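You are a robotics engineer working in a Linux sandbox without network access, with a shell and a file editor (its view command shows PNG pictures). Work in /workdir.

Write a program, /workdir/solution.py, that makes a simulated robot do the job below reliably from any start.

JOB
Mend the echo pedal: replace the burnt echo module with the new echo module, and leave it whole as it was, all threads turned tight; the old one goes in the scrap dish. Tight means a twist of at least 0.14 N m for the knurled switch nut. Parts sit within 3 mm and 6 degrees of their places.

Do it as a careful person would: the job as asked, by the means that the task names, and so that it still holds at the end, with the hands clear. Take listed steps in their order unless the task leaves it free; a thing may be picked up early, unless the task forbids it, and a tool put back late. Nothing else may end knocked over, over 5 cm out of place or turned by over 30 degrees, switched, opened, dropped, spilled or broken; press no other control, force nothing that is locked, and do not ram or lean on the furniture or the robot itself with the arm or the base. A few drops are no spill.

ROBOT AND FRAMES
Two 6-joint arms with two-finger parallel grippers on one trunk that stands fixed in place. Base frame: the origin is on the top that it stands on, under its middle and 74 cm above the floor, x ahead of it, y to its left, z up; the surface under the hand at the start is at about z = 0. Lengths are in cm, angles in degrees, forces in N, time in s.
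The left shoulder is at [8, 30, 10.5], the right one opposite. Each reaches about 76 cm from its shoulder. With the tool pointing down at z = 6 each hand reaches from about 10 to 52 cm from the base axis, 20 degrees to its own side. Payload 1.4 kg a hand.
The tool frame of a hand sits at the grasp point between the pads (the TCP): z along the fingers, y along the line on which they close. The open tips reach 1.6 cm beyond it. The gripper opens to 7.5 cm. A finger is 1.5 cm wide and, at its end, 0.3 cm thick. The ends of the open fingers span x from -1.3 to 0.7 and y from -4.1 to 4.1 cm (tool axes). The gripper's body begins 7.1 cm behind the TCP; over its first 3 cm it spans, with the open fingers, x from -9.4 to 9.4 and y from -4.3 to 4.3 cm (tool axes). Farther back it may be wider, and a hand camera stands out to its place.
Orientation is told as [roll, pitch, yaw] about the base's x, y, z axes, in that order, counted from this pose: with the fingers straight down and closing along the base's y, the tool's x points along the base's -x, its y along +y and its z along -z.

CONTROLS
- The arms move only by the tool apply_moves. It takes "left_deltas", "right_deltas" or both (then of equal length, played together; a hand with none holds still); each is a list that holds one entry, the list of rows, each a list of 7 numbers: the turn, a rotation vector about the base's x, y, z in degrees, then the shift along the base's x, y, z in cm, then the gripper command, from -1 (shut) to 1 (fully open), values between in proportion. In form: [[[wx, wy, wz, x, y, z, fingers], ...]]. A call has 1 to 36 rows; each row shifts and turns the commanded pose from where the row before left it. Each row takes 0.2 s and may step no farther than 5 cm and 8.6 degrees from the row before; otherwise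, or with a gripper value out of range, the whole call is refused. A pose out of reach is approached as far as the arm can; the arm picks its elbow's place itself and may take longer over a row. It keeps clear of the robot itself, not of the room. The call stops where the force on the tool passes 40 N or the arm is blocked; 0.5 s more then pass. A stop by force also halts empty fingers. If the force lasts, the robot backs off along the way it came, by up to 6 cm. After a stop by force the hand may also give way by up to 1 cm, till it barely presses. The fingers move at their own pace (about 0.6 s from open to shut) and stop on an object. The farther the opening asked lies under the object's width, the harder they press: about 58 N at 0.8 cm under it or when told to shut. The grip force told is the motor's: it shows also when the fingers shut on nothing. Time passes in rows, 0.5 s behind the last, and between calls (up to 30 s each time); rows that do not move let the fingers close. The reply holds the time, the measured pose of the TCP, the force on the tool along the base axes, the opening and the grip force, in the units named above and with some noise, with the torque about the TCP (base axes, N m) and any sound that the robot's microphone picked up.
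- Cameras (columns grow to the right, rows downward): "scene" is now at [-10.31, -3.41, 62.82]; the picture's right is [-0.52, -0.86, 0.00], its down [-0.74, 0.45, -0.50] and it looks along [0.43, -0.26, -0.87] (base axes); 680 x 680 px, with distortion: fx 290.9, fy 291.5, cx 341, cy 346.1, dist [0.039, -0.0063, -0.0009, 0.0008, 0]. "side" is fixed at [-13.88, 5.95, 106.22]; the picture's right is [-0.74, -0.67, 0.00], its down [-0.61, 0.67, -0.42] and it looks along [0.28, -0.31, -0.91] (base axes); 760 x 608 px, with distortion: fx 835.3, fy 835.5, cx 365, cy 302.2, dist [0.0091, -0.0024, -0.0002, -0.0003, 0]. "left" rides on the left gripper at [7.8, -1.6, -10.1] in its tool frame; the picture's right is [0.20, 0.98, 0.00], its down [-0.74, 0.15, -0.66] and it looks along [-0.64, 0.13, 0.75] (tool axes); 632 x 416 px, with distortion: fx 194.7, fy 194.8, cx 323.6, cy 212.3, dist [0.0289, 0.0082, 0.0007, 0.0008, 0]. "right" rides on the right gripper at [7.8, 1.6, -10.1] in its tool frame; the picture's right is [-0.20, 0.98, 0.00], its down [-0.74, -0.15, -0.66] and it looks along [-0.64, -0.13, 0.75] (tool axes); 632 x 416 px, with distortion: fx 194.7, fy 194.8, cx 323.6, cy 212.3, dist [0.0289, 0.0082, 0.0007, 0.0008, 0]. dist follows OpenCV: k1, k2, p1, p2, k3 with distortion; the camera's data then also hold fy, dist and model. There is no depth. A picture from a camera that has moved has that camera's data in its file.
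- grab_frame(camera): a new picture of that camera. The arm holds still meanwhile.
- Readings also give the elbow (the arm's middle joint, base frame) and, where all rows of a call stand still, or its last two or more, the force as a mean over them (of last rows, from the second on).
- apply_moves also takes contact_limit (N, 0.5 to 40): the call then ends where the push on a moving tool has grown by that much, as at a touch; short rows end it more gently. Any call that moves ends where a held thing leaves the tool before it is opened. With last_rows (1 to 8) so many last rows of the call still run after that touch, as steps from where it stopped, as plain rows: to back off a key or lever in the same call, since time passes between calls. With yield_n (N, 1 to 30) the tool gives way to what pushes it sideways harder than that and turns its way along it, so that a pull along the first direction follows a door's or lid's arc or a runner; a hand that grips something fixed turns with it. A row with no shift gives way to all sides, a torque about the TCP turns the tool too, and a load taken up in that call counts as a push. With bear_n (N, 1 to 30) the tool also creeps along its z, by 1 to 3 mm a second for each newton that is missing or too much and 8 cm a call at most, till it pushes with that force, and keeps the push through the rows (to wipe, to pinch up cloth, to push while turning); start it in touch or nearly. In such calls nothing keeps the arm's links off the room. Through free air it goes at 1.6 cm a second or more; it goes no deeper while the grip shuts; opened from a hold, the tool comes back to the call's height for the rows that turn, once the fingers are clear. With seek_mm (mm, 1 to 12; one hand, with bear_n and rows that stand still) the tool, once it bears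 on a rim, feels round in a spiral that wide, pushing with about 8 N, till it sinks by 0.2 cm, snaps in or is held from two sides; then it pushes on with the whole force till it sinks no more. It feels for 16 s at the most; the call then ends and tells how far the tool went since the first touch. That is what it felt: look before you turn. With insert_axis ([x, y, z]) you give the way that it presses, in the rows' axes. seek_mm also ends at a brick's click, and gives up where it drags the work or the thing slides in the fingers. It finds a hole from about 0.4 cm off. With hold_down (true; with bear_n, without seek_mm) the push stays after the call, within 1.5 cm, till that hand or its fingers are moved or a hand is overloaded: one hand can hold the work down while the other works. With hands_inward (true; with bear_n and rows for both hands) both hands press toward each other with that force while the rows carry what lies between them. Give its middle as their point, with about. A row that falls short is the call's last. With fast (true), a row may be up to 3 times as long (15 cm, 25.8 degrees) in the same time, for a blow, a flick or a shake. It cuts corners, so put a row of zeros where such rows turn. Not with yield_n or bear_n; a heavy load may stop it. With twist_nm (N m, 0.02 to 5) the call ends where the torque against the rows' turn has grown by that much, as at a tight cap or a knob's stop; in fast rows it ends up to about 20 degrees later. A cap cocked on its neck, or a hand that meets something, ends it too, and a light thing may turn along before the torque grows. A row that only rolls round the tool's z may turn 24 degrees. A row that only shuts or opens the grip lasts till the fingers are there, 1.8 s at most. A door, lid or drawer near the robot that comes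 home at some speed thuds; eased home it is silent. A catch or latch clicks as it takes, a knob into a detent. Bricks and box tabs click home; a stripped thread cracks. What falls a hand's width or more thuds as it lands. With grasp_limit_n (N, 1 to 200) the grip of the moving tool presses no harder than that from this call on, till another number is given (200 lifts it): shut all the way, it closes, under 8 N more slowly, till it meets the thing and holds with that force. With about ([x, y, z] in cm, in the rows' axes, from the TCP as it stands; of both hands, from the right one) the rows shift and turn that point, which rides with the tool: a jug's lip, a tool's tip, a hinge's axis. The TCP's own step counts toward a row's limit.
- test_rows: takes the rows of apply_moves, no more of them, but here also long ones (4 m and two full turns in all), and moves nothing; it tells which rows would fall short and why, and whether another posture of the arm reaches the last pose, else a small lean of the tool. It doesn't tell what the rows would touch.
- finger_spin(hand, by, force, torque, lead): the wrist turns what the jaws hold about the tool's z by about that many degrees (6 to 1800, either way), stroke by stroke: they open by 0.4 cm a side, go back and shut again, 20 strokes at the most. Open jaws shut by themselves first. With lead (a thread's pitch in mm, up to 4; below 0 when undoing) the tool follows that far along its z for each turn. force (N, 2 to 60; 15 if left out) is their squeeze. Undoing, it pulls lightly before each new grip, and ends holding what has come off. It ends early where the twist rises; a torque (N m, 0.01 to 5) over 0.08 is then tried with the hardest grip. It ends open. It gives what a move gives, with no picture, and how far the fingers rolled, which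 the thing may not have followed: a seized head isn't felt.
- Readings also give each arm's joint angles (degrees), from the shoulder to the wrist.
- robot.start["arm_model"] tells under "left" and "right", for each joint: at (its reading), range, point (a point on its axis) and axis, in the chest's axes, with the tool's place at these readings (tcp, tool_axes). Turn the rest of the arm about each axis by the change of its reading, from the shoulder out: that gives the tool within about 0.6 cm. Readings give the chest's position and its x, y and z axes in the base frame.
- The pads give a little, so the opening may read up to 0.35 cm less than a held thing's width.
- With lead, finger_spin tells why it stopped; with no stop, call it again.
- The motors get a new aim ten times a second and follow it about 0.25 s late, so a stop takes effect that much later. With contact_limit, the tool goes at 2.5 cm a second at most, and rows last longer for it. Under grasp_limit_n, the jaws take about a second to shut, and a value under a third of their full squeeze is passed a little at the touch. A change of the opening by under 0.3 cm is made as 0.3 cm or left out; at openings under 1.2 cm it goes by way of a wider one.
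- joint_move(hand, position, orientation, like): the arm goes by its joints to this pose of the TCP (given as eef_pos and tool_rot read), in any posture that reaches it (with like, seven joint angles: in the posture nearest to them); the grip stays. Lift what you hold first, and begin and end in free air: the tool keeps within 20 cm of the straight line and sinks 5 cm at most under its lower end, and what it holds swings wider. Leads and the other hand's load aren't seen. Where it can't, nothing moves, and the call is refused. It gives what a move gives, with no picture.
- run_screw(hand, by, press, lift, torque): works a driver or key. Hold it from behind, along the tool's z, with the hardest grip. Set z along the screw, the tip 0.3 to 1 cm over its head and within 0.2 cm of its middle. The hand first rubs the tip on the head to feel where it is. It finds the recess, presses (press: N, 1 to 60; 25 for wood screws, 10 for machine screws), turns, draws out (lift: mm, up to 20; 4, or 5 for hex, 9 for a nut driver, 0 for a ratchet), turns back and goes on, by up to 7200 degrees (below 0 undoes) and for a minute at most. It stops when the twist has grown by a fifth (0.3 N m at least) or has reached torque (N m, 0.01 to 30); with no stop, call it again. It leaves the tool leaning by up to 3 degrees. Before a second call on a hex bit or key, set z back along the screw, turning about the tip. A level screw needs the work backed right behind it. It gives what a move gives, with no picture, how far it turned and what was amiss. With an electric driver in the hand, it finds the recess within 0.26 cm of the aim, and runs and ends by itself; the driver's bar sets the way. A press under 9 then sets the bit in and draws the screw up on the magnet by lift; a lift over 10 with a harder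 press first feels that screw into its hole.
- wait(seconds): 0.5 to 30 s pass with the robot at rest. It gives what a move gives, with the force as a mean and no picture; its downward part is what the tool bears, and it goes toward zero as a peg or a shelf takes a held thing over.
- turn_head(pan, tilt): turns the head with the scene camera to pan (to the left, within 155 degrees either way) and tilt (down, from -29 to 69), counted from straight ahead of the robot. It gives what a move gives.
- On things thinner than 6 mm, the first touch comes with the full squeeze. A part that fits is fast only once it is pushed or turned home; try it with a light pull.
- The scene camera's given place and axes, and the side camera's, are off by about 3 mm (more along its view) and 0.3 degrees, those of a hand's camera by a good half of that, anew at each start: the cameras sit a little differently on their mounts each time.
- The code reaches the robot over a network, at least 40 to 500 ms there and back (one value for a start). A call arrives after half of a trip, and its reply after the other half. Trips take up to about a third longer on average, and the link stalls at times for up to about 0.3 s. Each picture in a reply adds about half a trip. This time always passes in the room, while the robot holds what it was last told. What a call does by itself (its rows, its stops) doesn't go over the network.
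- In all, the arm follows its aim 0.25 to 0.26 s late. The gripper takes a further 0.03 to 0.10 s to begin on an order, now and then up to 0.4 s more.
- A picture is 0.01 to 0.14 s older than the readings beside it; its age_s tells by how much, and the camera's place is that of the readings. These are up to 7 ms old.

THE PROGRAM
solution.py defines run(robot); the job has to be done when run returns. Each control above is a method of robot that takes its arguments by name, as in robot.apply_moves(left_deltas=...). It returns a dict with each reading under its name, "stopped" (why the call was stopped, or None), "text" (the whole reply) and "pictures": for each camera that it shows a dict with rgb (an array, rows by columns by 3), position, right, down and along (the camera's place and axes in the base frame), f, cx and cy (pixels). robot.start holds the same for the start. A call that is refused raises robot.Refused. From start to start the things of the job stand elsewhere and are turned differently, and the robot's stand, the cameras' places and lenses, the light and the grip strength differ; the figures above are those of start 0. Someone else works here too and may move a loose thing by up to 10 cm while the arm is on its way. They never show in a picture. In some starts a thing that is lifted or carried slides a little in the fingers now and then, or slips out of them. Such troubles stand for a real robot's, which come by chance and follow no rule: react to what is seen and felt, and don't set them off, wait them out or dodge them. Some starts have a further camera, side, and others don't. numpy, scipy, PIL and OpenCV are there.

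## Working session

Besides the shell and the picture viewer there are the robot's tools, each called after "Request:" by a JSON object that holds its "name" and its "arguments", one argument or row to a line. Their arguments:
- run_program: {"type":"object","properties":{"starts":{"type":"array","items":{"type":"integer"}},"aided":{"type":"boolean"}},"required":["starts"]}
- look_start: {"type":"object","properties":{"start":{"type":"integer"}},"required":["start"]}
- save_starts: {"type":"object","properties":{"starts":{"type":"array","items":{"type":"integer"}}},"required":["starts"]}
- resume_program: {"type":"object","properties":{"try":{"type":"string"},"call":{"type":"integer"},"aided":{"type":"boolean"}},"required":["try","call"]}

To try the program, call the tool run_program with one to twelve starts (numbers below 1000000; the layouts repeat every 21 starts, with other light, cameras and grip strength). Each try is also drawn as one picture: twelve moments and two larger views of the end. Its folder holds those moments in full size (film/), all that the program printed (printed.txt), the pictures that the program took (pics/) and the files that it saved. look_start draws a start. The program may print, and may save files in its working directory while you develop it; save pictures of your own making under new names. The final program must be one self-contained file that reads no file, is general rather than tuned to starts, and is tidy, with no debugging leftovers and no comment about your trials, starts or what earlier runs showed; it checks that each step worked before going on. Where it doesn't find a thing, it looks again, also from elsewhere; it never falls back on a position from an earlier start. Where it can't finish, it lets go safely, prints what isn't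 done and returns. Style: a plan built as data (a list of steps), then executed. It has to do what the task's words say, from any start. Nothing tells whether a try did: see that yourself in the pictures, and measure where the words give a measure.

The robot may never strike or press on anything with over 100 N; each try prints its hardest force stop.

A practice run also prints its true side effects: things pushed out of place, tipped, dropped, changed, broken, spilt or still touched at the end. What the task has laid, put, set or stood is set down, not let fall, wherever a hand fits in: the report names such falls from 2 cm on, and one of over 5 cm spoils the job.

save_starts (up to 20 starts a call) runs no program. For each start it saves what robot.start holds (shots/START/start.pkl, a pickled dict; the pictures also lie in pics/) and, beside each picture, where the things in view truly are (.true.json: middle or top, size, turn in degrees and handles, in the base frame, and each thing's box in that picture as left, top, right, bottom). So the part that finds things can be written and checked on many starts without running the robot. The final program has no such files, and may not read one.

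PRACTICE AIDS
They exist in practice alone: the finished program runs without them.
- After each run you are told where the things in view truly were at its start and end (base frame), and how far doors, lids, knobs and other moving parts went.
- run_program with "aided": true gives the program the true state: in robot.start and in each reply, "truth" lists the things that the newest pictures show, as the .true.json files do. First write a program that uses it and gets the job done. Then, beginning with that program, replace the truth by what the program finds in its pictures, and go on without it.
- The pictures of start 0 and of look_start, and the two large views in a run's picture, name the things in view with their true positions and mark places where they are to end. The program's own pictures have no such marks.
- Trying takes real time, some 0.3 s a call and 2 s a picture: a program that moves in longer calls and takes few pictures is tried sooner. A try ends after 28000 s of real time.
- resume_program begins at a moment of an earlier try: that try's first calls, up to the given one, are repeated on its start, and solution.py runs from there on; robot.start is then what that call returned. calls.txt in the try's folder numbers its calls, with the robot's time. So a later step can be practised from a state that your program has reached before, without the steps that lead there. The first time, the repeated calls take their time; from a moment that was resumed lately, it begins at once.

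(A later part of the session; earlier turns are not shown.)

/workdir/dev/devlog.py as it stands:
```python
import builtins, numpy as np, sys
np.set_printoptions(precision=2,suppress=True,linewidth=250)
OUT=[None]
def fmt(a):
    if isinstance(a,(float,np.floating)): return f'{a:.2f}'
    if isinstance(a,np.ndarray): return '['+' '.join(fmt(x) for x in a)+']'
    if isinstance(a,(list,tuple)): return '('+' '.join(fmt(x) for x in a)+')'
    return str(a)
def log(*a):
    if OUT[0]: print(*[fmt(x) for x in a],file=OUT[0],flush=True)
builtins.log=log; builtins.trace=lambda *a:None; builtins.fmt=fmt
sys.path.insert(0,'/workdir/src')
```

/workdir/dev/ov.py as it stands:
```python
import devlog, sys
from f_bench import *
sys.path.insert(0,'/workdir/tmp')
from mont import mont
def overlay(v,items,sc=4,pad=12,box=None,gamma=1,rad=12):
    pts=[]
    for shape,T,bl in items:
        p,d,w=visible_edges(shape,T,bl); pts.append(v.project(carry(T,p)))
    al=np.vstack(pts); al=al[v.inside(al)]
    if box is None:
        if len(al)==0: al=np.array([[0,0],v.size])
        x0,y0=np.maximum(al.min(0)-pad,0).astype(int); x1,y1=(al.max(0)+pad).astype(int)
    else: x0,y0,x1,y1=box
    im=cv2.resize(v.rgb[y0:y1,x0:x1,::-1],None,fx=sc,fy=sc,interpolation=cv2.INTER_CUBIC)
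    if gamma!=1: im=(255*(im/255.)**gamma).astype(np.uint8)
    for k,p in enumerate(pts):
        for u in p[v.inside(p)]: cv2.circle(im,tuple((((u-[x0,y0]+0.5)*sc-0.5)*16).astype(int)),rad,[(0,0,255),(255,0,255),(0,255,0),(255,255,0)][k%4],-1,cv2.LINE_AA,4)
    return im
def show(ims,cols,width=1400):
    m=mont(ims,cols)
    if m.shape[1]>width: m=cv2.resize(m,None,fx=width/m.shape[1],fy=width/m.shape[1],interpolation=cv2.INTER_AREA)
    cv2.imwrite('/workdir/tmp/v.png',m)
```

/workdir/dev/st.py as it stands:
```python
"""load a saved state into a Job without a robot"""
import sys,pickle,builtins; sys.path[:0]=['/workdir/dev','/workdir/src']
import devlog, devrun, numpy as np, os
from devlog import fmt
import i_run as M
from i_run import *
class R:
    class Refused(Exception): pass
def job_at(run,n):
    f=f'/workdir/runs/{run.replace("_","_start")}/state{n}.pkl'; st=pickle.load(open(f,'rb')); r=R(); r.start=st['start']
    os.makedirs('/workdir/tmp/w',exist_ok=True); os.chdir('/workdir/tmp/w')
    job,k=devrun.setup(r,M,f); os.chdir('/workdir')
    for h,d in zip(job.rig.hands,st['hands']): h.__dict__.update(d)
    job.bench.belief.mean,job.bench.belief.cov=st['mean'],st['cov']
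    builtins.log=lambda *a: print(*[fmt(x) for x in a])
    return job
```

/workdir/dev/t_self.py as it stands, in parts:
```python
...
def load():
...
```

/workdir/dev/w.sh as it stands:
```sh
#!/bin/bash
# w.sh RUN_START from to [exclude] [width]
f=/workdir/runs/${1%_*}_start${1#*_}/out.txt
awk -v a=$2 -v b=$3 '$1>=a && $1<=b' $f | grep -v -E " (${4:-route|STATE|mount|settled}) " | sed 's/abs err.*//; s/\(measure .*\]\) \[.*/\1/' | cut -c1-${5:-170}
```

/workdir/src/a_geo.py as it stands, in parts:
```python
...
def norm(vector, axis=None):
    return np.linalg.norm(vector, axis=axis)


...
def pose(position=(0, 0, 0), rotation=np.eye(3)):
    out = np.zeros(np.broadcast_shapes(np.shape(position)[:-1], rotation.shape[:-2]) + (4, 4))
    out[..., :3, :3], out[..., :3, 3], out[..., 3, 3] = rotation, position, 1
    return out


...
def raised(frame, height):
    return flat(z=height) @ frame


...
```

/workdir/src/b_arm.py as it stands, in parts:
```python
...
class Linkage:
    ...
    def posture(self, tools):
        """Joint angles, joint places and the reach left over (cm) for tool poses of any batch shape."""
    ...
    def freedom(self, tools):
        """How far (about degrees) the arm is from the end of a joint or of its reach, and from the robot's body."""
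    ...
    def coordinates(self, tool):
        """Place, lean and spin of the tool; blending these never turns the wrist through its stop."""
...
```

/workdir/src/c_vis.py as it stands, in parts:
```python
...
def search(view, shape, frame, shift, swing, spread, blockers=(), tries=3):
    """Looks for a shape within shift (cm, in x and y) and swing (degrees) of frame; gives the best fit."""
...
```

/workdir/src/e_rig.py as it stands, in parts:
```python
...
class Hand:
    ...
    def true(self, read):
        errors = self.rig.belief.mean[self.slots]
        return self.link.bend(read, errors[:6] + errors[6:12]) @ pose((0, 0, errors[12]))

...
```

```bash
cd /workdir; sed -n '360,382p' runs/039_start27/calls.txt | tr '\n' ';'; echo; grep -c grab_frame <(head -380 runs/039_start27/calls.txt); ls runs/039_start27/pics | grep png | tr '\n' ' ' | cut -c1-2500; dev/w.sh 039_27 360 380 'STATE|mount|touch' 150 | grep -v '!!'
```

```text
360 657.1 s apply_moves;361 666.3 s apply_moves;362 667.3 s apply_moves;363 671.3 s apply_moves;364 671.6 s grab_frame;365 675.9 s apply_moves;366 676.1 s grab_frame;367 677.3 s apply_moves;368 678.3 s apply_moves;369 679.2 s apply_moves;370 680.2 s apply_moves;371 682.2 s apply_moves;372 686.2 s apply_moves;373 686.5 s grab_frame;374 691.1 s apply_moves;375 691.3 s grab_frame;376 692.4 s apply_moves;377 693.5 s apply_moves;378 694.4 s apply_moves;379 695.4 s apply_moves;380 697.4 s apply_moves;381 701.8 s apply_moves;382 702.1 s grab_frame;
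63
000_left.png 000_right.png 000_scene.png 000_side.png 002_scene.png 006_scene.png 007_scene.png 010_left.png 012_left.png 015_left.png 020_right.png 022_right.png 025_right.png 028_right.png 033_right.png 043_left.png 049_left.png 054_left.png 068_left.png 079_left.png 083_right.png 089_right.png 099_left.png 103_left.png 109_left.png 123_left.png 131_left.png 136_right.png 139_right.png 148_left.png 153_left.png 159_left.png 174_left.png 182_left.png 185_left.png 190_left.png 198_right.png 200_right.png 209_right.png 217_right.png 225_right.png 234_right.png 243_right.png 252_right.png 259_right.png 267_right.png 277_right.png 287_right.png 297_right.png 307_right.png 317_right.png 332_right.png 339_right.png 343_left.png 347_left.png 352_left.png 365_left.png 374_left.png 376_left.png 380_left.png 387_right.png 392_right.png 397_right.png 411_right.png 413_right.png 420_right.png 422_right.png 429_right.png 439_right.png 441_right.png 445_right.png 450_right.png 457_right.png 459_right.png 469_right.png 470_right.png 471_scene.png 474_left.png 478_left.png 483_left.png 490_left.png 492_left.png 495_left.png 498_left.png 507_left.png 511_left.png 513_left.png 518_left.png 527_left.png 529_left.png 533_left.png 537_left.png 543_left.png 545_left.png 549_left.png 552_left.png 563_left.png 567_left.png 569_left.png 574_left.png 579_left.png 586_left.png 588_left.png 591_left.png 594_left.png 603_left.png 607_left.png 610_left.png 615_left.png 622_right.png 624_right.png 631_right.png 639_right.png 647_right.png 655_right.png 663_right.png 670_right.png 679_right.png 687_right.png 696_right.png 704_right.png 710_right.png 717_right.png 726_right.png 735_right.png 742_right.png 750_right.png 760_right.png 779_right.png 788_right.png 801_right.png 807_left.png 810_left.png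 815_left.png 822_left.png 824_left.png 827_left.png 830_left.png 836_left.png 841_left.png 845_left.png 847_left.png 852_left.png 860_left.png 863_left.png 867_left.png 872_left.png 879_left.png 881_left.png 884_left.png 887_left.png 894_left.png 898_left.png 900_left.png 905_left.png 914_left.png 916_left.png 920_left.png 925_left.png 933_left.png 935_left.png 938_left.png 941_left.png 947_left.png 951_left.png 955_left.png 957_left.png 962_left.png 970_left.png 
360 == discard burnt module
360 place burnt module [0.00 0.00 -48.17] 0.04
360 place burnt module [-0.01 0.01 -48.27] 0.04
360 route left [7.39 -1.34 -6.44 -0.29] 0.00
362 route right [9.88 0.00 0.00 0.00] 0.00
364 spot scrap dish ((0.70 136.00 [22.78 -33.30 0.30]))
364 place burnt module [-0.01 0.00 -66.36] 0.04
364 route right [4.88 0.00 0.00 0.00] 0.00
366 measure right burnt module 0.68 59 0.39 [0.02 -0.01 -0.03 0.08 -0.19 0.26]
366 measure right burnt module 0.87 57 0.98 [-0.01 0.03 -0.07 0.62 -4.79 -0.25]
370 settled right [0.20 -0.38 -3.00 -5.76 -9.05 -54.82]
370 TROUBLE discard the right hand did not get to its goal
371 place burnt module [-0.02 -0.00 -87.48] 0.04
371 place burnt module [-0.02 0.00 -86.47] 0.04
371 route right [7.92 0.00 0.00 0.00] 0.00
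373 spot scrap dish ((0.85 146.00 [21.74 -32.69 -0.43]))
373 place burnt module [0.02 0.04 -48.42] 0.05
373 route right [4.92 0.00 0.00 0.00] 0.00
375 measure right burnt module 0.92 57 0.14 [-0.05 0.03 -0.03 0.36 0.02 -0.64]
379 settled right [-0.45 0.09 -3.00 4.51 -10.04 63.33]
379 TROUBLE discard the right hand did not get to its goal
380 place burnt module [22.62 -12.48 72.87] 1.65
380 route right [4.56 0.00 0.00 0.00] 0.00
```

```bash
cd /workdir; cat > tmp/a.py <<'E'
import sys,json; sys.path.insert(0,'/workdir/dev')
from st import *
j=job_at('039_27',360); h=j.rig.hands[1]; p=j.parts['burnt module']; l=h.link
for n in (387,392,397,411,413,420,422,429):
    d=json.load(open(f'runs/039_start27/pics/{n}_right.json')); d=d.get('camera',d)
    t=pose(d['position'],np.column_stack([d[k] for k in ('right','down','along')]))@inv(h.told_mount)
    hull=l.hull(t,3.3)
    print(n,d.get('t'),fmt(l.coordinates(t)),fmt(l.posture(t)['q']),fmt(l.freedom(t)),fmt(hull[45]))
print(hull[42:50])
E
python tmp/a.py; cat runs/039_start27/pics/387_right.json | head -c 600
```

```text
387 None [21.79 -0.87 7.64 11.36 -4.77 63.32] [61.15 11.97 101.54 54.25 1.30 -2.03] 33.75 [16.09 -8.95 15.87 1.55]
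392 None [22.08 -0.99 5.19 11.12 -5.20 64.26] [60.98 13.19 105.74 48.83 0.84 -3.18] 39.17 [16.42 -9.11 13.40 1.55]
397 None [22.29 -0.93 3.59 11.42 -5.60 63.24] [60.69 14.14 108.35 44.82 0.70 -2.47] 43.18 [16.46 -9.00 11.73 1.55]
411 None [21.93 -32.36 8.45 11.97 -7.91 51.77] [-8.55 -25.79 132.43 67.22 12.99 -59.62] 20.78 [14.59 -39.39 16.34 1.55]
413 None [22.13 -32.79 6.73 1.42 -7.11 -0.43] [-9.96 -19.98 133.31 59.91 2.62 -9.37] 7.91 [13.15 -31.37 15.82 1.55]
420 None [22.22 -32.99 8.25 -17.25 -2.83 -75.14] [-7.27 -25.08 132.52 67.44 -16.73 67.12] 20.56 [21.33 -22.41 15.50 1.55]
422 None [21.65 -33.25 6.79 -0.97 -6.70 -10.48] [-11.79 -20.79 133.71 60.34 0.41 -1.28] 7.94 [13.15 -30.09 15.91 1.55]
429 None [22.68 -13.11 4.75 17.82 -2.84 75.44] [43.09 -10.36 131.14 44.80 10.96 -30.96] 39.23 [18.74 -22.97 12.00 1.55]
[[ 23.24 -12.27  16.09   2.65]
 [ 23.09 -13.19  18.94   2.65]
 [ 22.95 -14.11  21.8    2.65]
 [ 18.74 -22.97  12.     1.55]
 [ 20.01 -20.7   13.95   0.75]
 [ 21.21 -18.51  15.56   0.75]
 [ 27.4   -9.98  23.49   4.1 ]
 [ 25.18 -12.06  22.7    4.1 ]]
{"position": [16.05, -8.89, 15.74], "right": [-0.786, 0.6155, 0.058], "down": [0.408, 0.4461, 0.7966], "along": [0.4644, 0.6498, -0.6018], "f": 194.7, "cx": 323.6, "cy": 212.3, "fy": 194.8, "dist": [0.0289, 0.0082, 0.0007, 0.0008, 0], "model": "radial", "age_s": 0.051}
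```

```bash
cd /workdir; grep -E "best|STATE" runs/039_start27/out.txt | awk '$1>300 && $1<361'; cat > tmp/a.py <<'E'
import sys,json,glob; sys.path.insert(0,'/workdir/dev')
from st import *
j=job_at('039_27',360); L,Rr=j.rig.hands
def read(h,n):
    d=json.load(open(f'runs/039_start27/pics/{n}_{h.side}.json'))
    return pose(d['position'],np.column_stack([d[k] for k in ('right','down','along')]))@inv(h.told_mount)
a=read(L,380); b=read(Rr,397)
print(fmt(j.bench.belief.mean[:6]),fmt(j.bench.belief.mean[13:19]))
for dz in (0,1,2,2.5,3):
  for name,A,B in (('true',L.true(raised(a,-0.9)),Rr.true(raised(b,dz))),('read',raised(a,-0.9),raised(b,dz))):
    x,y=L.link.hull(A,0.),Rr.link.hull(B,3.3); g=norm(x[:,None,:3]-y[None,:,:3],-1)-x[:,None,3]-y[None,:,3]; i=np.unravel_index(g.argmin(),g.shape)
    print(dz,name,fmt(g.min()),i,fmt(x[i[0]]),fmt(y[i[1]]))
print(fmt(L.link.coordinates(a)),fmt(Rr.link.coordinates(b)))
E
python tmp/a.py; cp runs/039_start27/pics/397_right.png tmp/v.png
```

```text
318 STATE 318 step 12 t 594.70
329 STATE 329 step 13 t 609.70
329 best right [-169.50 -13.56 -1.38 -1.12 36.86 -7.92 -51.23] 7.74
360 STATE 360 step 14 t 657.10
[1.97 -0.45 1.39 -0.32 -2.06 -1.48] [0.68 -0.47 1.04 -1.82 -0.86 3.52]
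0 true 1.15 (np.int64(16), np.int64(20)) [21.46 4.80 4.98 0.80] [21.33 2.12 5.58 0.80]
0 read 0.35 (np.int64(16), np.int64(20)) [21.23 3.74 5.64 0.80] [21.40 1.80 5.49 0.80]
1 true 1.52 (np.int64(16), np.int64(20)) [21.46 4.80 4.98 0.80] [21.33 2.13 6.58 0.80]
1 read 0.53 (np.int64(16), np.int64(20)) [21.23 3.74 5.64 0.80] [21.40 1.80 6.49 0.80]
2 true 1.92 (np.int64(24), np.int64(20)) [19.08 5.16 7.59 1.05] [21.34 2.14 7.57 0.80]
2 read 1.09 (np.int64(16), np.int64(20)) [21.23 3.74 5.64 0.80] [21.40 1.80 7.49 0.80]
2.5 true 1.95 (np.int64(24), np.int64(20)) [19.08 5.16 7.59 1.05] [21.34 2.14 8.07 0.80]
2.5 read 1.28 (np.int64(16), np.int64(14)) [21.23 3.74 5.64 0.80] [21.25 1.28 6.69 0.60]
3 true 2.04 (np.int64(24), np.int64(20)) [19.08 5.16 7.59 1.05] [21.34 2.15 8.57 0.80]
3 read 1.51 (np.int64(16), np.int64(14)) [21.23 3.74 5.64 0.80] [21.25 1.28 7.19 0.60]
[21.82 3.47 5.23 -25.78 -30.09 -172.32] [22.29 -0.93 3.59 11.42 -5.60 63.24]
```

View /workdir/tmp/v.png

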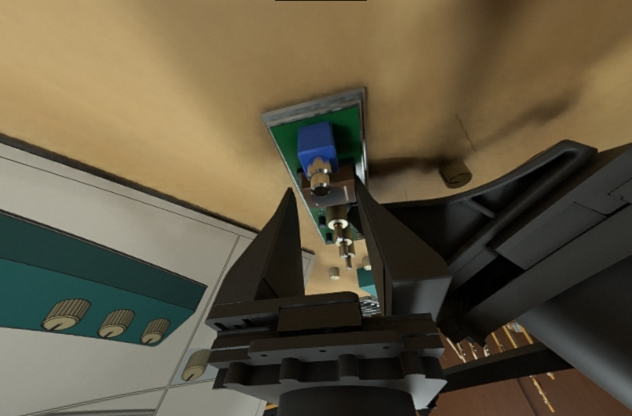

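```bash
cd /workdir; ls runs/039_start11/film runs/039_start11/pics | grep -v json | grep -E "s.png|scene|side" | tr '\n' ' '; python - <<'E'
import cv2,glob,numpy as np
fs=sorted(glob.glob('runs/039_start11/film/*'))
ims=[cv2.imread(f) for f in fs]; print(ims[0].shape)
ims=[cv2.resize(i[40:260,330:520],None,fx=1.7,fy=1.7) for i in ims]
cv2.imwrite('tmp/v.png',np.vstack([np.hstack(ims[:4]),np.hstack(ims[4:8])]))
E
```

```text
00_0s.png 01_38s.png 02_76s.png 03_129s.png 04_210s.png 05_296s.png 06_457s.png 07_599s.png 08_743s.png 09_922s.png 10_1078s.png 11_1269s.png 000_scene.png 000_side.png 002_scene.png 006_scene.png 007_scene.png 008_side.png (400, 640, 3)
```

View /workdir/tmp/v.png

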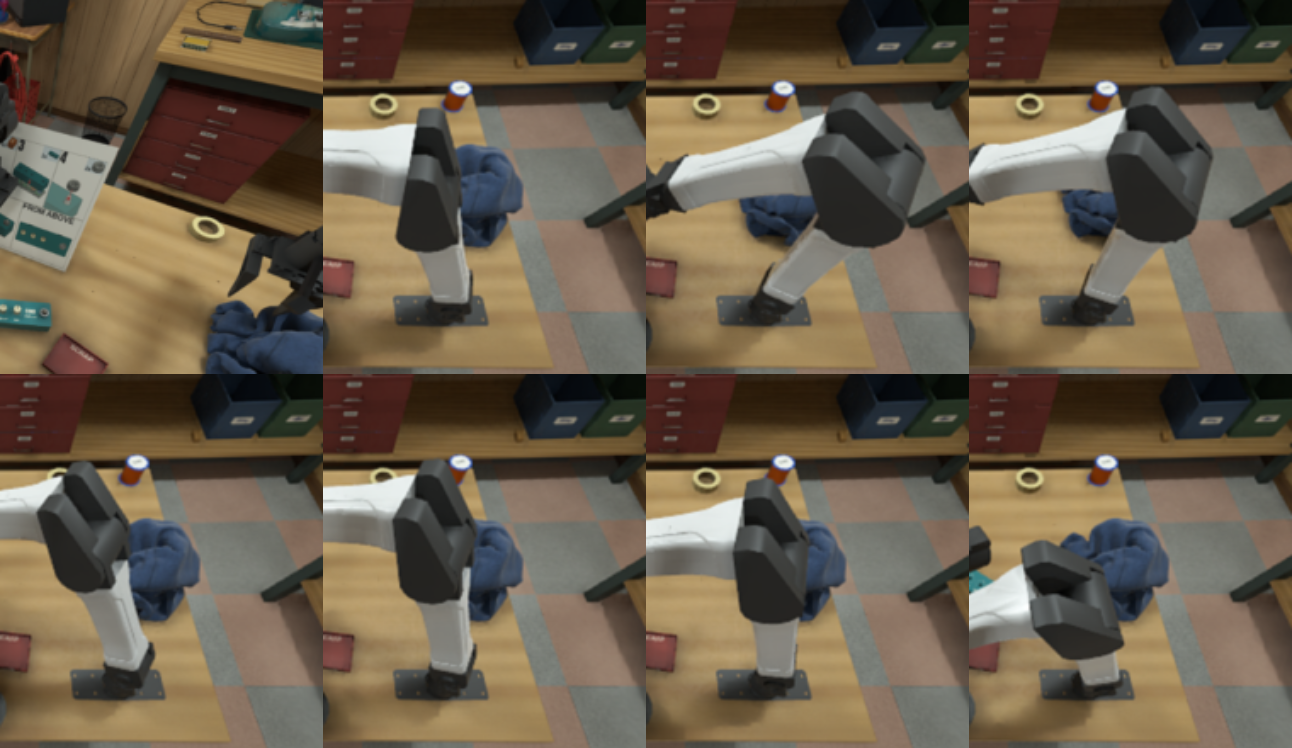

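```bash
cd /workdir; cat > dev/ped.py <<'E'
import sys,glob,pickle,numpy as np
for r in sys.argv[1:]:
  p=None; print(r,end=': ')
  for f in sorted(glob.glob(f'/workdir/runs/{r.replace("_","_start")}/state*.pkl'),key=lambda f:int(f.split('state')[-1][:-4])):
    s=pickle.load(open(f,'rb')); m=s['mean'][26:29]
    if p is not None and s['k']>3 and (abs(m[2]-p[2])>1.5 or np.hypot(*(m-p)[:2])>0.4): print(f"step {s['k']-1}: {np.hypot(*(m-p)[:2]):.1f} {m[2]-p[2]:.1f}",end=' | ')
    p=m
  print()
E
python dev/ped.py 039_{22,23,25,27,11,12}; cat > tmp/a.py <<'E'
import re,glob
for d in sorted(glob.glob('runs/03[89]_*')):
    L=open(d+'/out.txt').read().split('\n'); sec=None; out={}
    for l in L:
        if ' == ' in l: sec=l.split('== ')[1]; 
        m=re.search(r'TRUTH seat nut believed \[\S+ \S+ (\S+) .*true \[\S+ \S+ (\S+) (\S+)\]',l)
        if m and sec.split()[0] in('unscrew','screw_on'): out.setdefault(sec.split()[0],[]).append([float(x) for x in m.groups()])
    s=d[5:]
    for k,v in out.items():
        sg=1 if k=='unscrew' else -1
        tot=sum(((b[2]-a[2])*sg+60)%360-60 for a,b in zip(v,v[1:])); s+=f'  {k} n={len(v)} total={tot:.0f} last bel/true {v[-1][0]:.2f}/{v[-1][1]:.2f} first {v[0][0]:.2f}/{v[0][1]:.2f}'
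    print(s, sum('lift test' in l for l in L))
E
python tmp/a.py
```

```text
039_22: step 9: 1.2 -12.6 | 
039_23: step 17: 0.6 0.2 | 
039_25: step 3: 0.5 -0.7 | step 18: 0.3 1.9 | 
039_27: 
039_11: step 17: 0.4 -6.2 | step 18: 0.4 -0.8 | step 19: 0.5 1.3 | 
039_12: step 17: 1.0 -5.5 | step 18: 0.1 -2.4 | 
038_start0  unscrew n=15 total=2053 last bel/true 0.58/0.55 first 0.12/-0.05  screw_on n=18 total=2236 last bel/true 0.00/-0.05 first 0.56/0.55 9
038_start1 0
038_start3  unscrew n=15 total=2037 last bel/true 0.60/0.55 first 0.02/-0.05  screw_on n=18 total=2163 last bel/true 0.02/0.05 first 0.61/0.55 7
038_start5  unscrew n=15 total=2033 last bel/true 0.44/0.55 first 0.13/-0.05 3
038_start7  unscrew n=17 total=2117 last bel/true 0.58/0.55 first 0.08/-0.05  screw_on n=21 total=2228 last bel/true 0.20/-0.05 first 0.69/0.55 9
038_start9  unscrew n=15 total=2016 last bel/true 0.65/0.55 first 0.14/-0.05  screw_on n=21 total=2243 last bel/true 0.05/-0.05 first 0.60/0.55 9
039_start10  unscrew n=24 total=1782 last bel/true 0.51/0.45 first 0.11/-0.05 7
039_start11  unscrew n=17 total=2089 last bel/true 0.56/0.55 first 0.04/-0.05  screw_on n=18 total=2244 last bel/true 0.17/-0.05 first 0.66/0.55 9
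039_start12  unscrew n=17 total=2119 last bel/true 0.57/0.55 first 0.07/-0.05  screw_on n=19 total=2252 last bel/true 0.04/-0.05 first 0.66/0.55 10
039_start22  unscrew n=23 total=2160 last bel/true 0.67/0.55 first 0.07/-0.05  screw_on n=18 total=2236 last bel/true 0.13/-0.05 first 0.73/0.55 8
039_start23  unscrew n=15 total=2046 last bel/true 0.44/0.55 first 0.03/-0.05  screw_on n=21 total=2225 last bel/true 0.00/-0.05 first 0.13/0.55 3
039_start25  unscrew n=15 total=2040 last bel/true 0.48/0.55 first 0.16/-0.05  screw_on n=21 total=2241 last bel/true 0.00/-0.05 first 0.61/0.55 5
039_start27  unscrew n=15 total=2046 last bel/true 0.64/0.55 first 0.05/-0.05  screw_on n=23 total=2258 last bel/true 0.16/-0.05 first 0.54/0.55 7
039_start29  unscrew n=15 total=2056 last bel/true 0.56/0.55 first 0.13/-0.05 9
```

```bash
cd /workdir; grep -E "TRUTH seat nut|stroke|TROUBLE|holding|best|!!" runs/039_start22/out.txt | awk '$1>150 && $1<330' | sed 's/believed.*true/true/; s/abs err.*pedal/pedal/' | cut -c1-170 | grep -v "TRUTH" | head -30; python - <<'E'
import re
for l in open('/workdir/runs/039_start22/out.txt'):
    if 'measure right pedal' in l and 160<int(l.split()[0])<330: print(l.split(']')[0].replace('measure right pedal',''),end='\n')
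E
```

```text
151 best right [-116.16 146.68 -6.90 1.19 11.94 -25.28 103.60] 4.95
163 holding left [-0.31 -0.49 20.33] [-0.10 0.25 -0.37 1.10 0.29 0.29]
164    !! apply_moves (right hand out of reach, approached as far as the arm can: row 11 (row 11: the arm would meet the robot's body; short by 2.0 cm and 6.0 degrees))
164 TROUBLE unscrew the right hand did not get to its goal
168 best right [168.47 155.96 -7.10 -1.05 10.50 -22.56 112.25] 4.54
180 holding left [-0.01 0.90 22.07] [-0.22 0.27 -0.43 1.03 0.53 0.07]
188    !! apply_moves (right hand out of reach, approached as far as the arm can: row 17 (row 17: the arm would meet the robot's body; short by 0.0 cm and 5.0 degrees))
188 stroke 0.01 False [-0.02 0.26 0.11 0.60 0.31 -34.04] [5.00 2.60 3.50] [0.00 0.27 0.00] 2.08
199    !! apply_moves (right hand out of reach, approached as far as the arm can: row 17 (row 17: the arm would meet the robot's body; short by 0.0 cm and 3.0 degrees))
199 stroke 0.01 False [0.05 0.53 0.12 1.04 0.38 -32.48] [1.00 0.20 4.60] [-0.08 0.09 -0.06] 1.92
210    !! apply_moves (right hand out of reach, approached as far as the arm can: row 17 (row 17: the arm would meet the robot's body; short by 0.0 cm and 3.0 degrees))
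210 stroke 0.01 False [0.14 0.57 0.16 2.25 -0.66 -32.32] [3.00 0.30 3.40] [-0.02 0.25 -0.05] 1.95
220    !! apply_moves (right hand out of reach, approached as far as the arm can: row 18 (row 18: the arm would meet the robot's body; short by 0.1 cm and 7.0 degrees))
220 stroke 0.08 False [0.23 0.58 0.08 1.44 -0.75 -29.15] [3.30 1.90 1.80] [-0.03 0.15 -0.06] 1.95
230    !! apply_moves (right hand out of reach, approached as far as the arm can: row 18 (row 18: the arm would meet the robot's body; short by 0.0 cm and 4.0 degrees))
230 stroke 0.04 False [0.41 0.86 0.17 1.33 -0.04 -26.68] [2.00 0.20 3.20] [0.00 0.03 -0.04] 1.92
241    !! apply_moves (right hand out of reach, approached as far as the arm can: row 19 (row 19: the arm would meet the robot's body; short by 0.1 cm and 8.0 degrees))
241 stroke 0.00 False [0.45 0.98 0.25 1.70 -1.36 -24.87] [4.10 0.70 4.70] [0.10 0.30 -0.08] 1.95
248    !! apply_moves (right hand out of reach, approached as far as the arm can: row 1 (row 1: joint 6 at its end (1 is at the shoulder); short by 0.5 cm and 2.0 degrees
249    !! apply_moves (right hand out of reach, approached as far as the arm can: row 1 (row 1: joint 6 at its end (1 is at the shoulder); short by 0.5 cm and 2.0 degrees
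250    !! apply_moves (right hand out of reach, approached as far as the arm can: row 1 (row 1: joint 6 at its end (1 is at the shoulder); short by 0.6 cm and 2.0 degrees
252    !! apply_moves (right hand out of reach, approached as far as the arm can: row 20 (row 20: the arm would meet the robot's body; short by 0.1 cm and 7.0 degrees))
252 stroke 0.20 False [0.50 1.19 0.11 2.97 -1.31 -15.60] [4.40 0.60 0.40] [0.05 0.39 0.00] 1.95
257    !! apply_moves (right hand out of reach, approached as far as the arm can: row 14 (row 14: joint 6 at its end (1 is at the shoulder); short by 0.2 cm and 6.0 degre
261    !! apply_moves (right hand out of reach, approached as far as the arm can: row 1 (row 1: joint 6 at its end (1 is at the shoulder); short by 0.5 cm and 3.0 degrees
263    !! apply_moves (right hand out of reach, approached as far as the arm can: row 21 (row 21: the arm would meet the robot's body; short by 0.1 cm and 7.0 degrees))
263 stroke 0.13 False [0.56 1.22 0.27 2.37 -1.04 -10.03] [3.40 2.20 1.20] [0.01 0.21 -0.05] 1.92
268    !! apply_moves (right hand out of reach, approached as far as the arm can: row 17 (row 17: joint 6 at its end (1 is at the shoulder); short by 0.2 cm and 7.0 degre
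270    !! apply_moves (right hand out of reach, approached as far as the arm can: row 1 (row 1: joint 6 at its end (1 is at the shoulder); short by 0.3 cm and 3.0 degrees
271    !! apply_moves (right hand out of reach, approached as far as the arm can: row 1 (row 1: joint 6 at its end (1 is at the shoulder); short by 0.3 cm and 2.0 degrees
182  0.91 265 1.57 [-0.21 -0.15 0.04 -0.39 0.46 0.18
184  0.89 260 1.28 [-0.11 -0.00 0.00 -0.19 0.32 -0.17
194  0.89 254 9.66 [-0.05 -0.12 0.02 -0.18 0.37 -0.99
205  0.88 249 20.02 [0.03 -0.33 0.02 -0.37 0.31 -0.96
216  0.89 255 8.42 [0.06 -0.31 0.03 -0.44 0.09 -0.50
226  0.77 254 31.04 [0.08 -0.46 0.01 -0.87 0.23 -1.38
236  0.75 249 26.50 [0.09 -0.40 -0.02 -0.54 0.27 -1.10
247  0.34 254 2.57 [0.11 -0.25 -0.08 -0.21 -0.18 0.28
247  0.84 252 7.00 [0.14 -0.64 0.03 0.12 -0.05 -2.98
258  0.89 249 14.19 [0.03 -0.28 0.05 -0.20 0.01 -1.29
269  0.86 249 8.20 [-0.01 -0.17 -0.02 -0.07 -0.02 -0.95
280  0.87 248 2.46 [0.01 -0.10 0.00 0.04 -0.01 -0.38
304  0.94 263 22.93 [-0.12 -0.05 0.04 0.09 0.17 4.26
306  0.92 246 0.74 [-0.09 -0.03 0.01 -0.06 0.05 0.08
314  0.92 246 0.72 [0.04 -0.11 -0.00 0.02 -0.00 0.61
323  0.93 242 0.31 [0.00 -0.05 0.01 0.03 0.05 -0.03
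```

```bash
cd /workdir; n=$(grep "TROUBLE screw_on" runs/039_start23/out.txt | cut -d' ' -f1); dev/w.sh 039_23 $((n-42)) $((n+22)) 'route|STATE|mount|touch|settled' 170
```

```text
436 measure left pedal 0.87 253 0.34 [0.10 0.01 0.07 -0.06 -0.12 -0.03]
436 gauge cover 0.93 219.00 [-0.00 -0.00 0.01 -0.05 0.08 -0.03] was 0.00
436    TRUTH seat cover believed [0.00 0.00 0.01 0.00 0.00 0.00] true [-0.05 0.08 0.05 0.00] tilt 0 
436 askew 0.00
436 == screw_on nut 0.90
436 best left [-21.22 -7.72 0.00] 0.69
438 measure left nut 0.80 45 0.25 [0.21 -0.11 0.12 -0.04 -0.22 0.06]
441 measure left nut 0.84 45 0.08 [-0.02 0.01 0.07 -0.02 -0.10 0.00]
444 measure left nut 0.86 45 0.26 [-0.04 0.03 0.05 -0.04 -0.07 -0.01]
449 shut nut 1.95 2.15
451 measure left nut 0.69 33 0.24 [0.04 -0.02 0.03 -0.03 -0.05 0.00]
451 measure left nut 0.71 33 0.05 [0.03 -0.02 0.05 -0.03 -0.04 0.00]
453 measure left nut 0.74 33 0.08 [-0.02 0.01 0.03 -0.07 -0.19 0.01]
453 measure left pedal 0.89 132 0.51 [-0.01 0.14 0.03 0.09 0.04 0.03]
453    TRUTH observe nut believed [-0.07 -0.14 3.18 -0.11 -0.33 -0.45] true [-0.00 -0.07 3.05 47.00] tilt 0 
456 measure left nut 0.59 33 0.02 [-0.01 -0.00 0.00 -0.00 -0.06 0.00]
456 measure left nut 0.59 33 0.01 [-0.02 -0.01 0.01 -0.02 -0.07 0.00]
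456 measure left pedal 0.93 120 0.54 [-0.06 -0.01 -0.02 0.03 0.15 -0.11]
456    TRUTH observe nut believed [0.03 -0.01 2.18 0.01 -0.24 0.07] true [0.11 0.12 2.05 47.00] tilt 0 
459 measure left nut 0.70 33 0.02 [-0.00 0.00 0.01 -0.02 -0.12 0.00]
459 measure left nut 0.70 33 0.02 [-0.02 0.00 0.02 -0.03 -0.15 0.00]
459 measure left pedal 0.94 118 0.11 [-0.00 -0.01 0.00 -0.00 0.05 0.01]
459    TRUTH observe nut believed [-0.05 0.04 1.91 -0.15 -0.13 0.04] true [0.03 0.06 1.75 47.00] tilt 0 
467 measure left nut 0.85 33 0.06 [0.00 0.00 -0.02 -0.00 -0.03 -0.00]
467 measure left pedal 0.88 116 9.66 [0.20 -0.20 0.02 -0.11 -0.32 0.26]
467    TRUTH observe nut believed [-0.21 0.09 0.61 0.10 0.55 -0.07] true [0.03 -0.05 0.55 46.00] tilt 0 
467 borne [-0.21 0.09 0.61 0.10 0.55 -0.07] [2.20 -2.10 5.20]
471 measure left pedal 0.73 176 1.94 [0.31 -0.08 0.05 -0.15 -0.47 0.15]
471 measure left pedal 0.76 177 0.91 [0.35 -0.08 0.03 -0.07 -0.13 0.28]
471 measure left pedal 0.79 175 0.11 [0.12 -0.08 0.04 0.02 0.01 0.30]
471 gauge nut 0.87 39.60 [-0.00 0.02 0.13 -0.02 -0.01 -0.00] was 0.00
471    TRUTH seat nut believed [0.00 0.00 0.13 0.00 0.00 0.00] true [0.03 -0.05 0.55 46.00] tilt 0 
471 askew 0.00
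471 best left [-2.50 147.81 -3.59 -1.02 30.41 -12.26 161.13] 5.26
474 measure right pedal 0.49 232 10.32 [0.49 0.95 0.21 0.26 -0.12 -0.67]
474 measure right pedal 0.50 233 7.32 [0.54 1.06 0.10 -0.02 -0.42 -0.95]
474 measure right pedal 0.45 236 1.52 [-0.11 0.55 0.37 0.82 0.57 2.38]
478 measure right pedal 0.47 206 3.19 [0.14 0.12 0.01 -0.24 -0.07 -0.18]
478 measure right pedal 0.48 208 1.30 [0.27 0.15 -0.02 -0.25 -0.17 -0.26]
478 measure right pedal 0.45 206 2.59 [-0.41 -0.26 0.27 0.56 0.49 1.69]
478 TROUBLE screw_on the pedal is not where it was
480 spot pedal ()
481 spot pedal ()
482 spot pedal ((0.84 187.60 [19.68 11.86 0.35]) (0.91 225.80 [19.68 11.86 0.32]))
482 best left [-7.53 143.90 -4.82 -1.17 30.56 -5.06 156.57] 5.02
484 measure right pedal 0.83 181 16.55 [0.10 -1.03 0.85 1.57 0.46 -0.39]
489 measure right pedal 0.73 201 8.01 [-0.27 0.14 0.26 1.05 0.16 0.15]
489 measure right pedal 0.72 202 5.32 [-0.35 0.12 0.28 0.99 0.07 0.09]
489 measure right pedal 0.68 203 2.73 [-0.41 0.04 0.34 0.81 0.24 0.28]
496 holding right [-0.23 -0.68 22.35] [-0.25 -0.35 -0.90 -0.91 0.49 0.59]
498 measure left pedal 0.82 244 27.29 [-0.29 1.33 -0.12 0.36 0.87 -0.27]
498 gauge nut 0.95 43.20 [-0.04 0.00 0.56 -0.00 -0.03 0.00] was 0.13
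498    TRUTH seat nut believed [0.00 0.00 0.56 0.00 0.00 0.00] true [-0.02 0.04 0.55 46.00] tilt 0 
500 measure left pedal 0.90 242 5.96 [-0.11 0.25 0.03 -0.05 0.02 0.12]
500 gauge nut 0.89 44.10 [-0.02 -0.00 0.59 0.01 -0.01 0.00] was 0.56
500    TRUTH seat nut believed [0.00 0.00 0.59 0.00 0.00 0.00] true [-0.02 0.04 0.55 46.00] tilt 0 
```

```bash
cd /workdir; python dev/tr.py 39_start23 0471_p* 0474* 0478* 0489* -f
```

```text
(no output)
```

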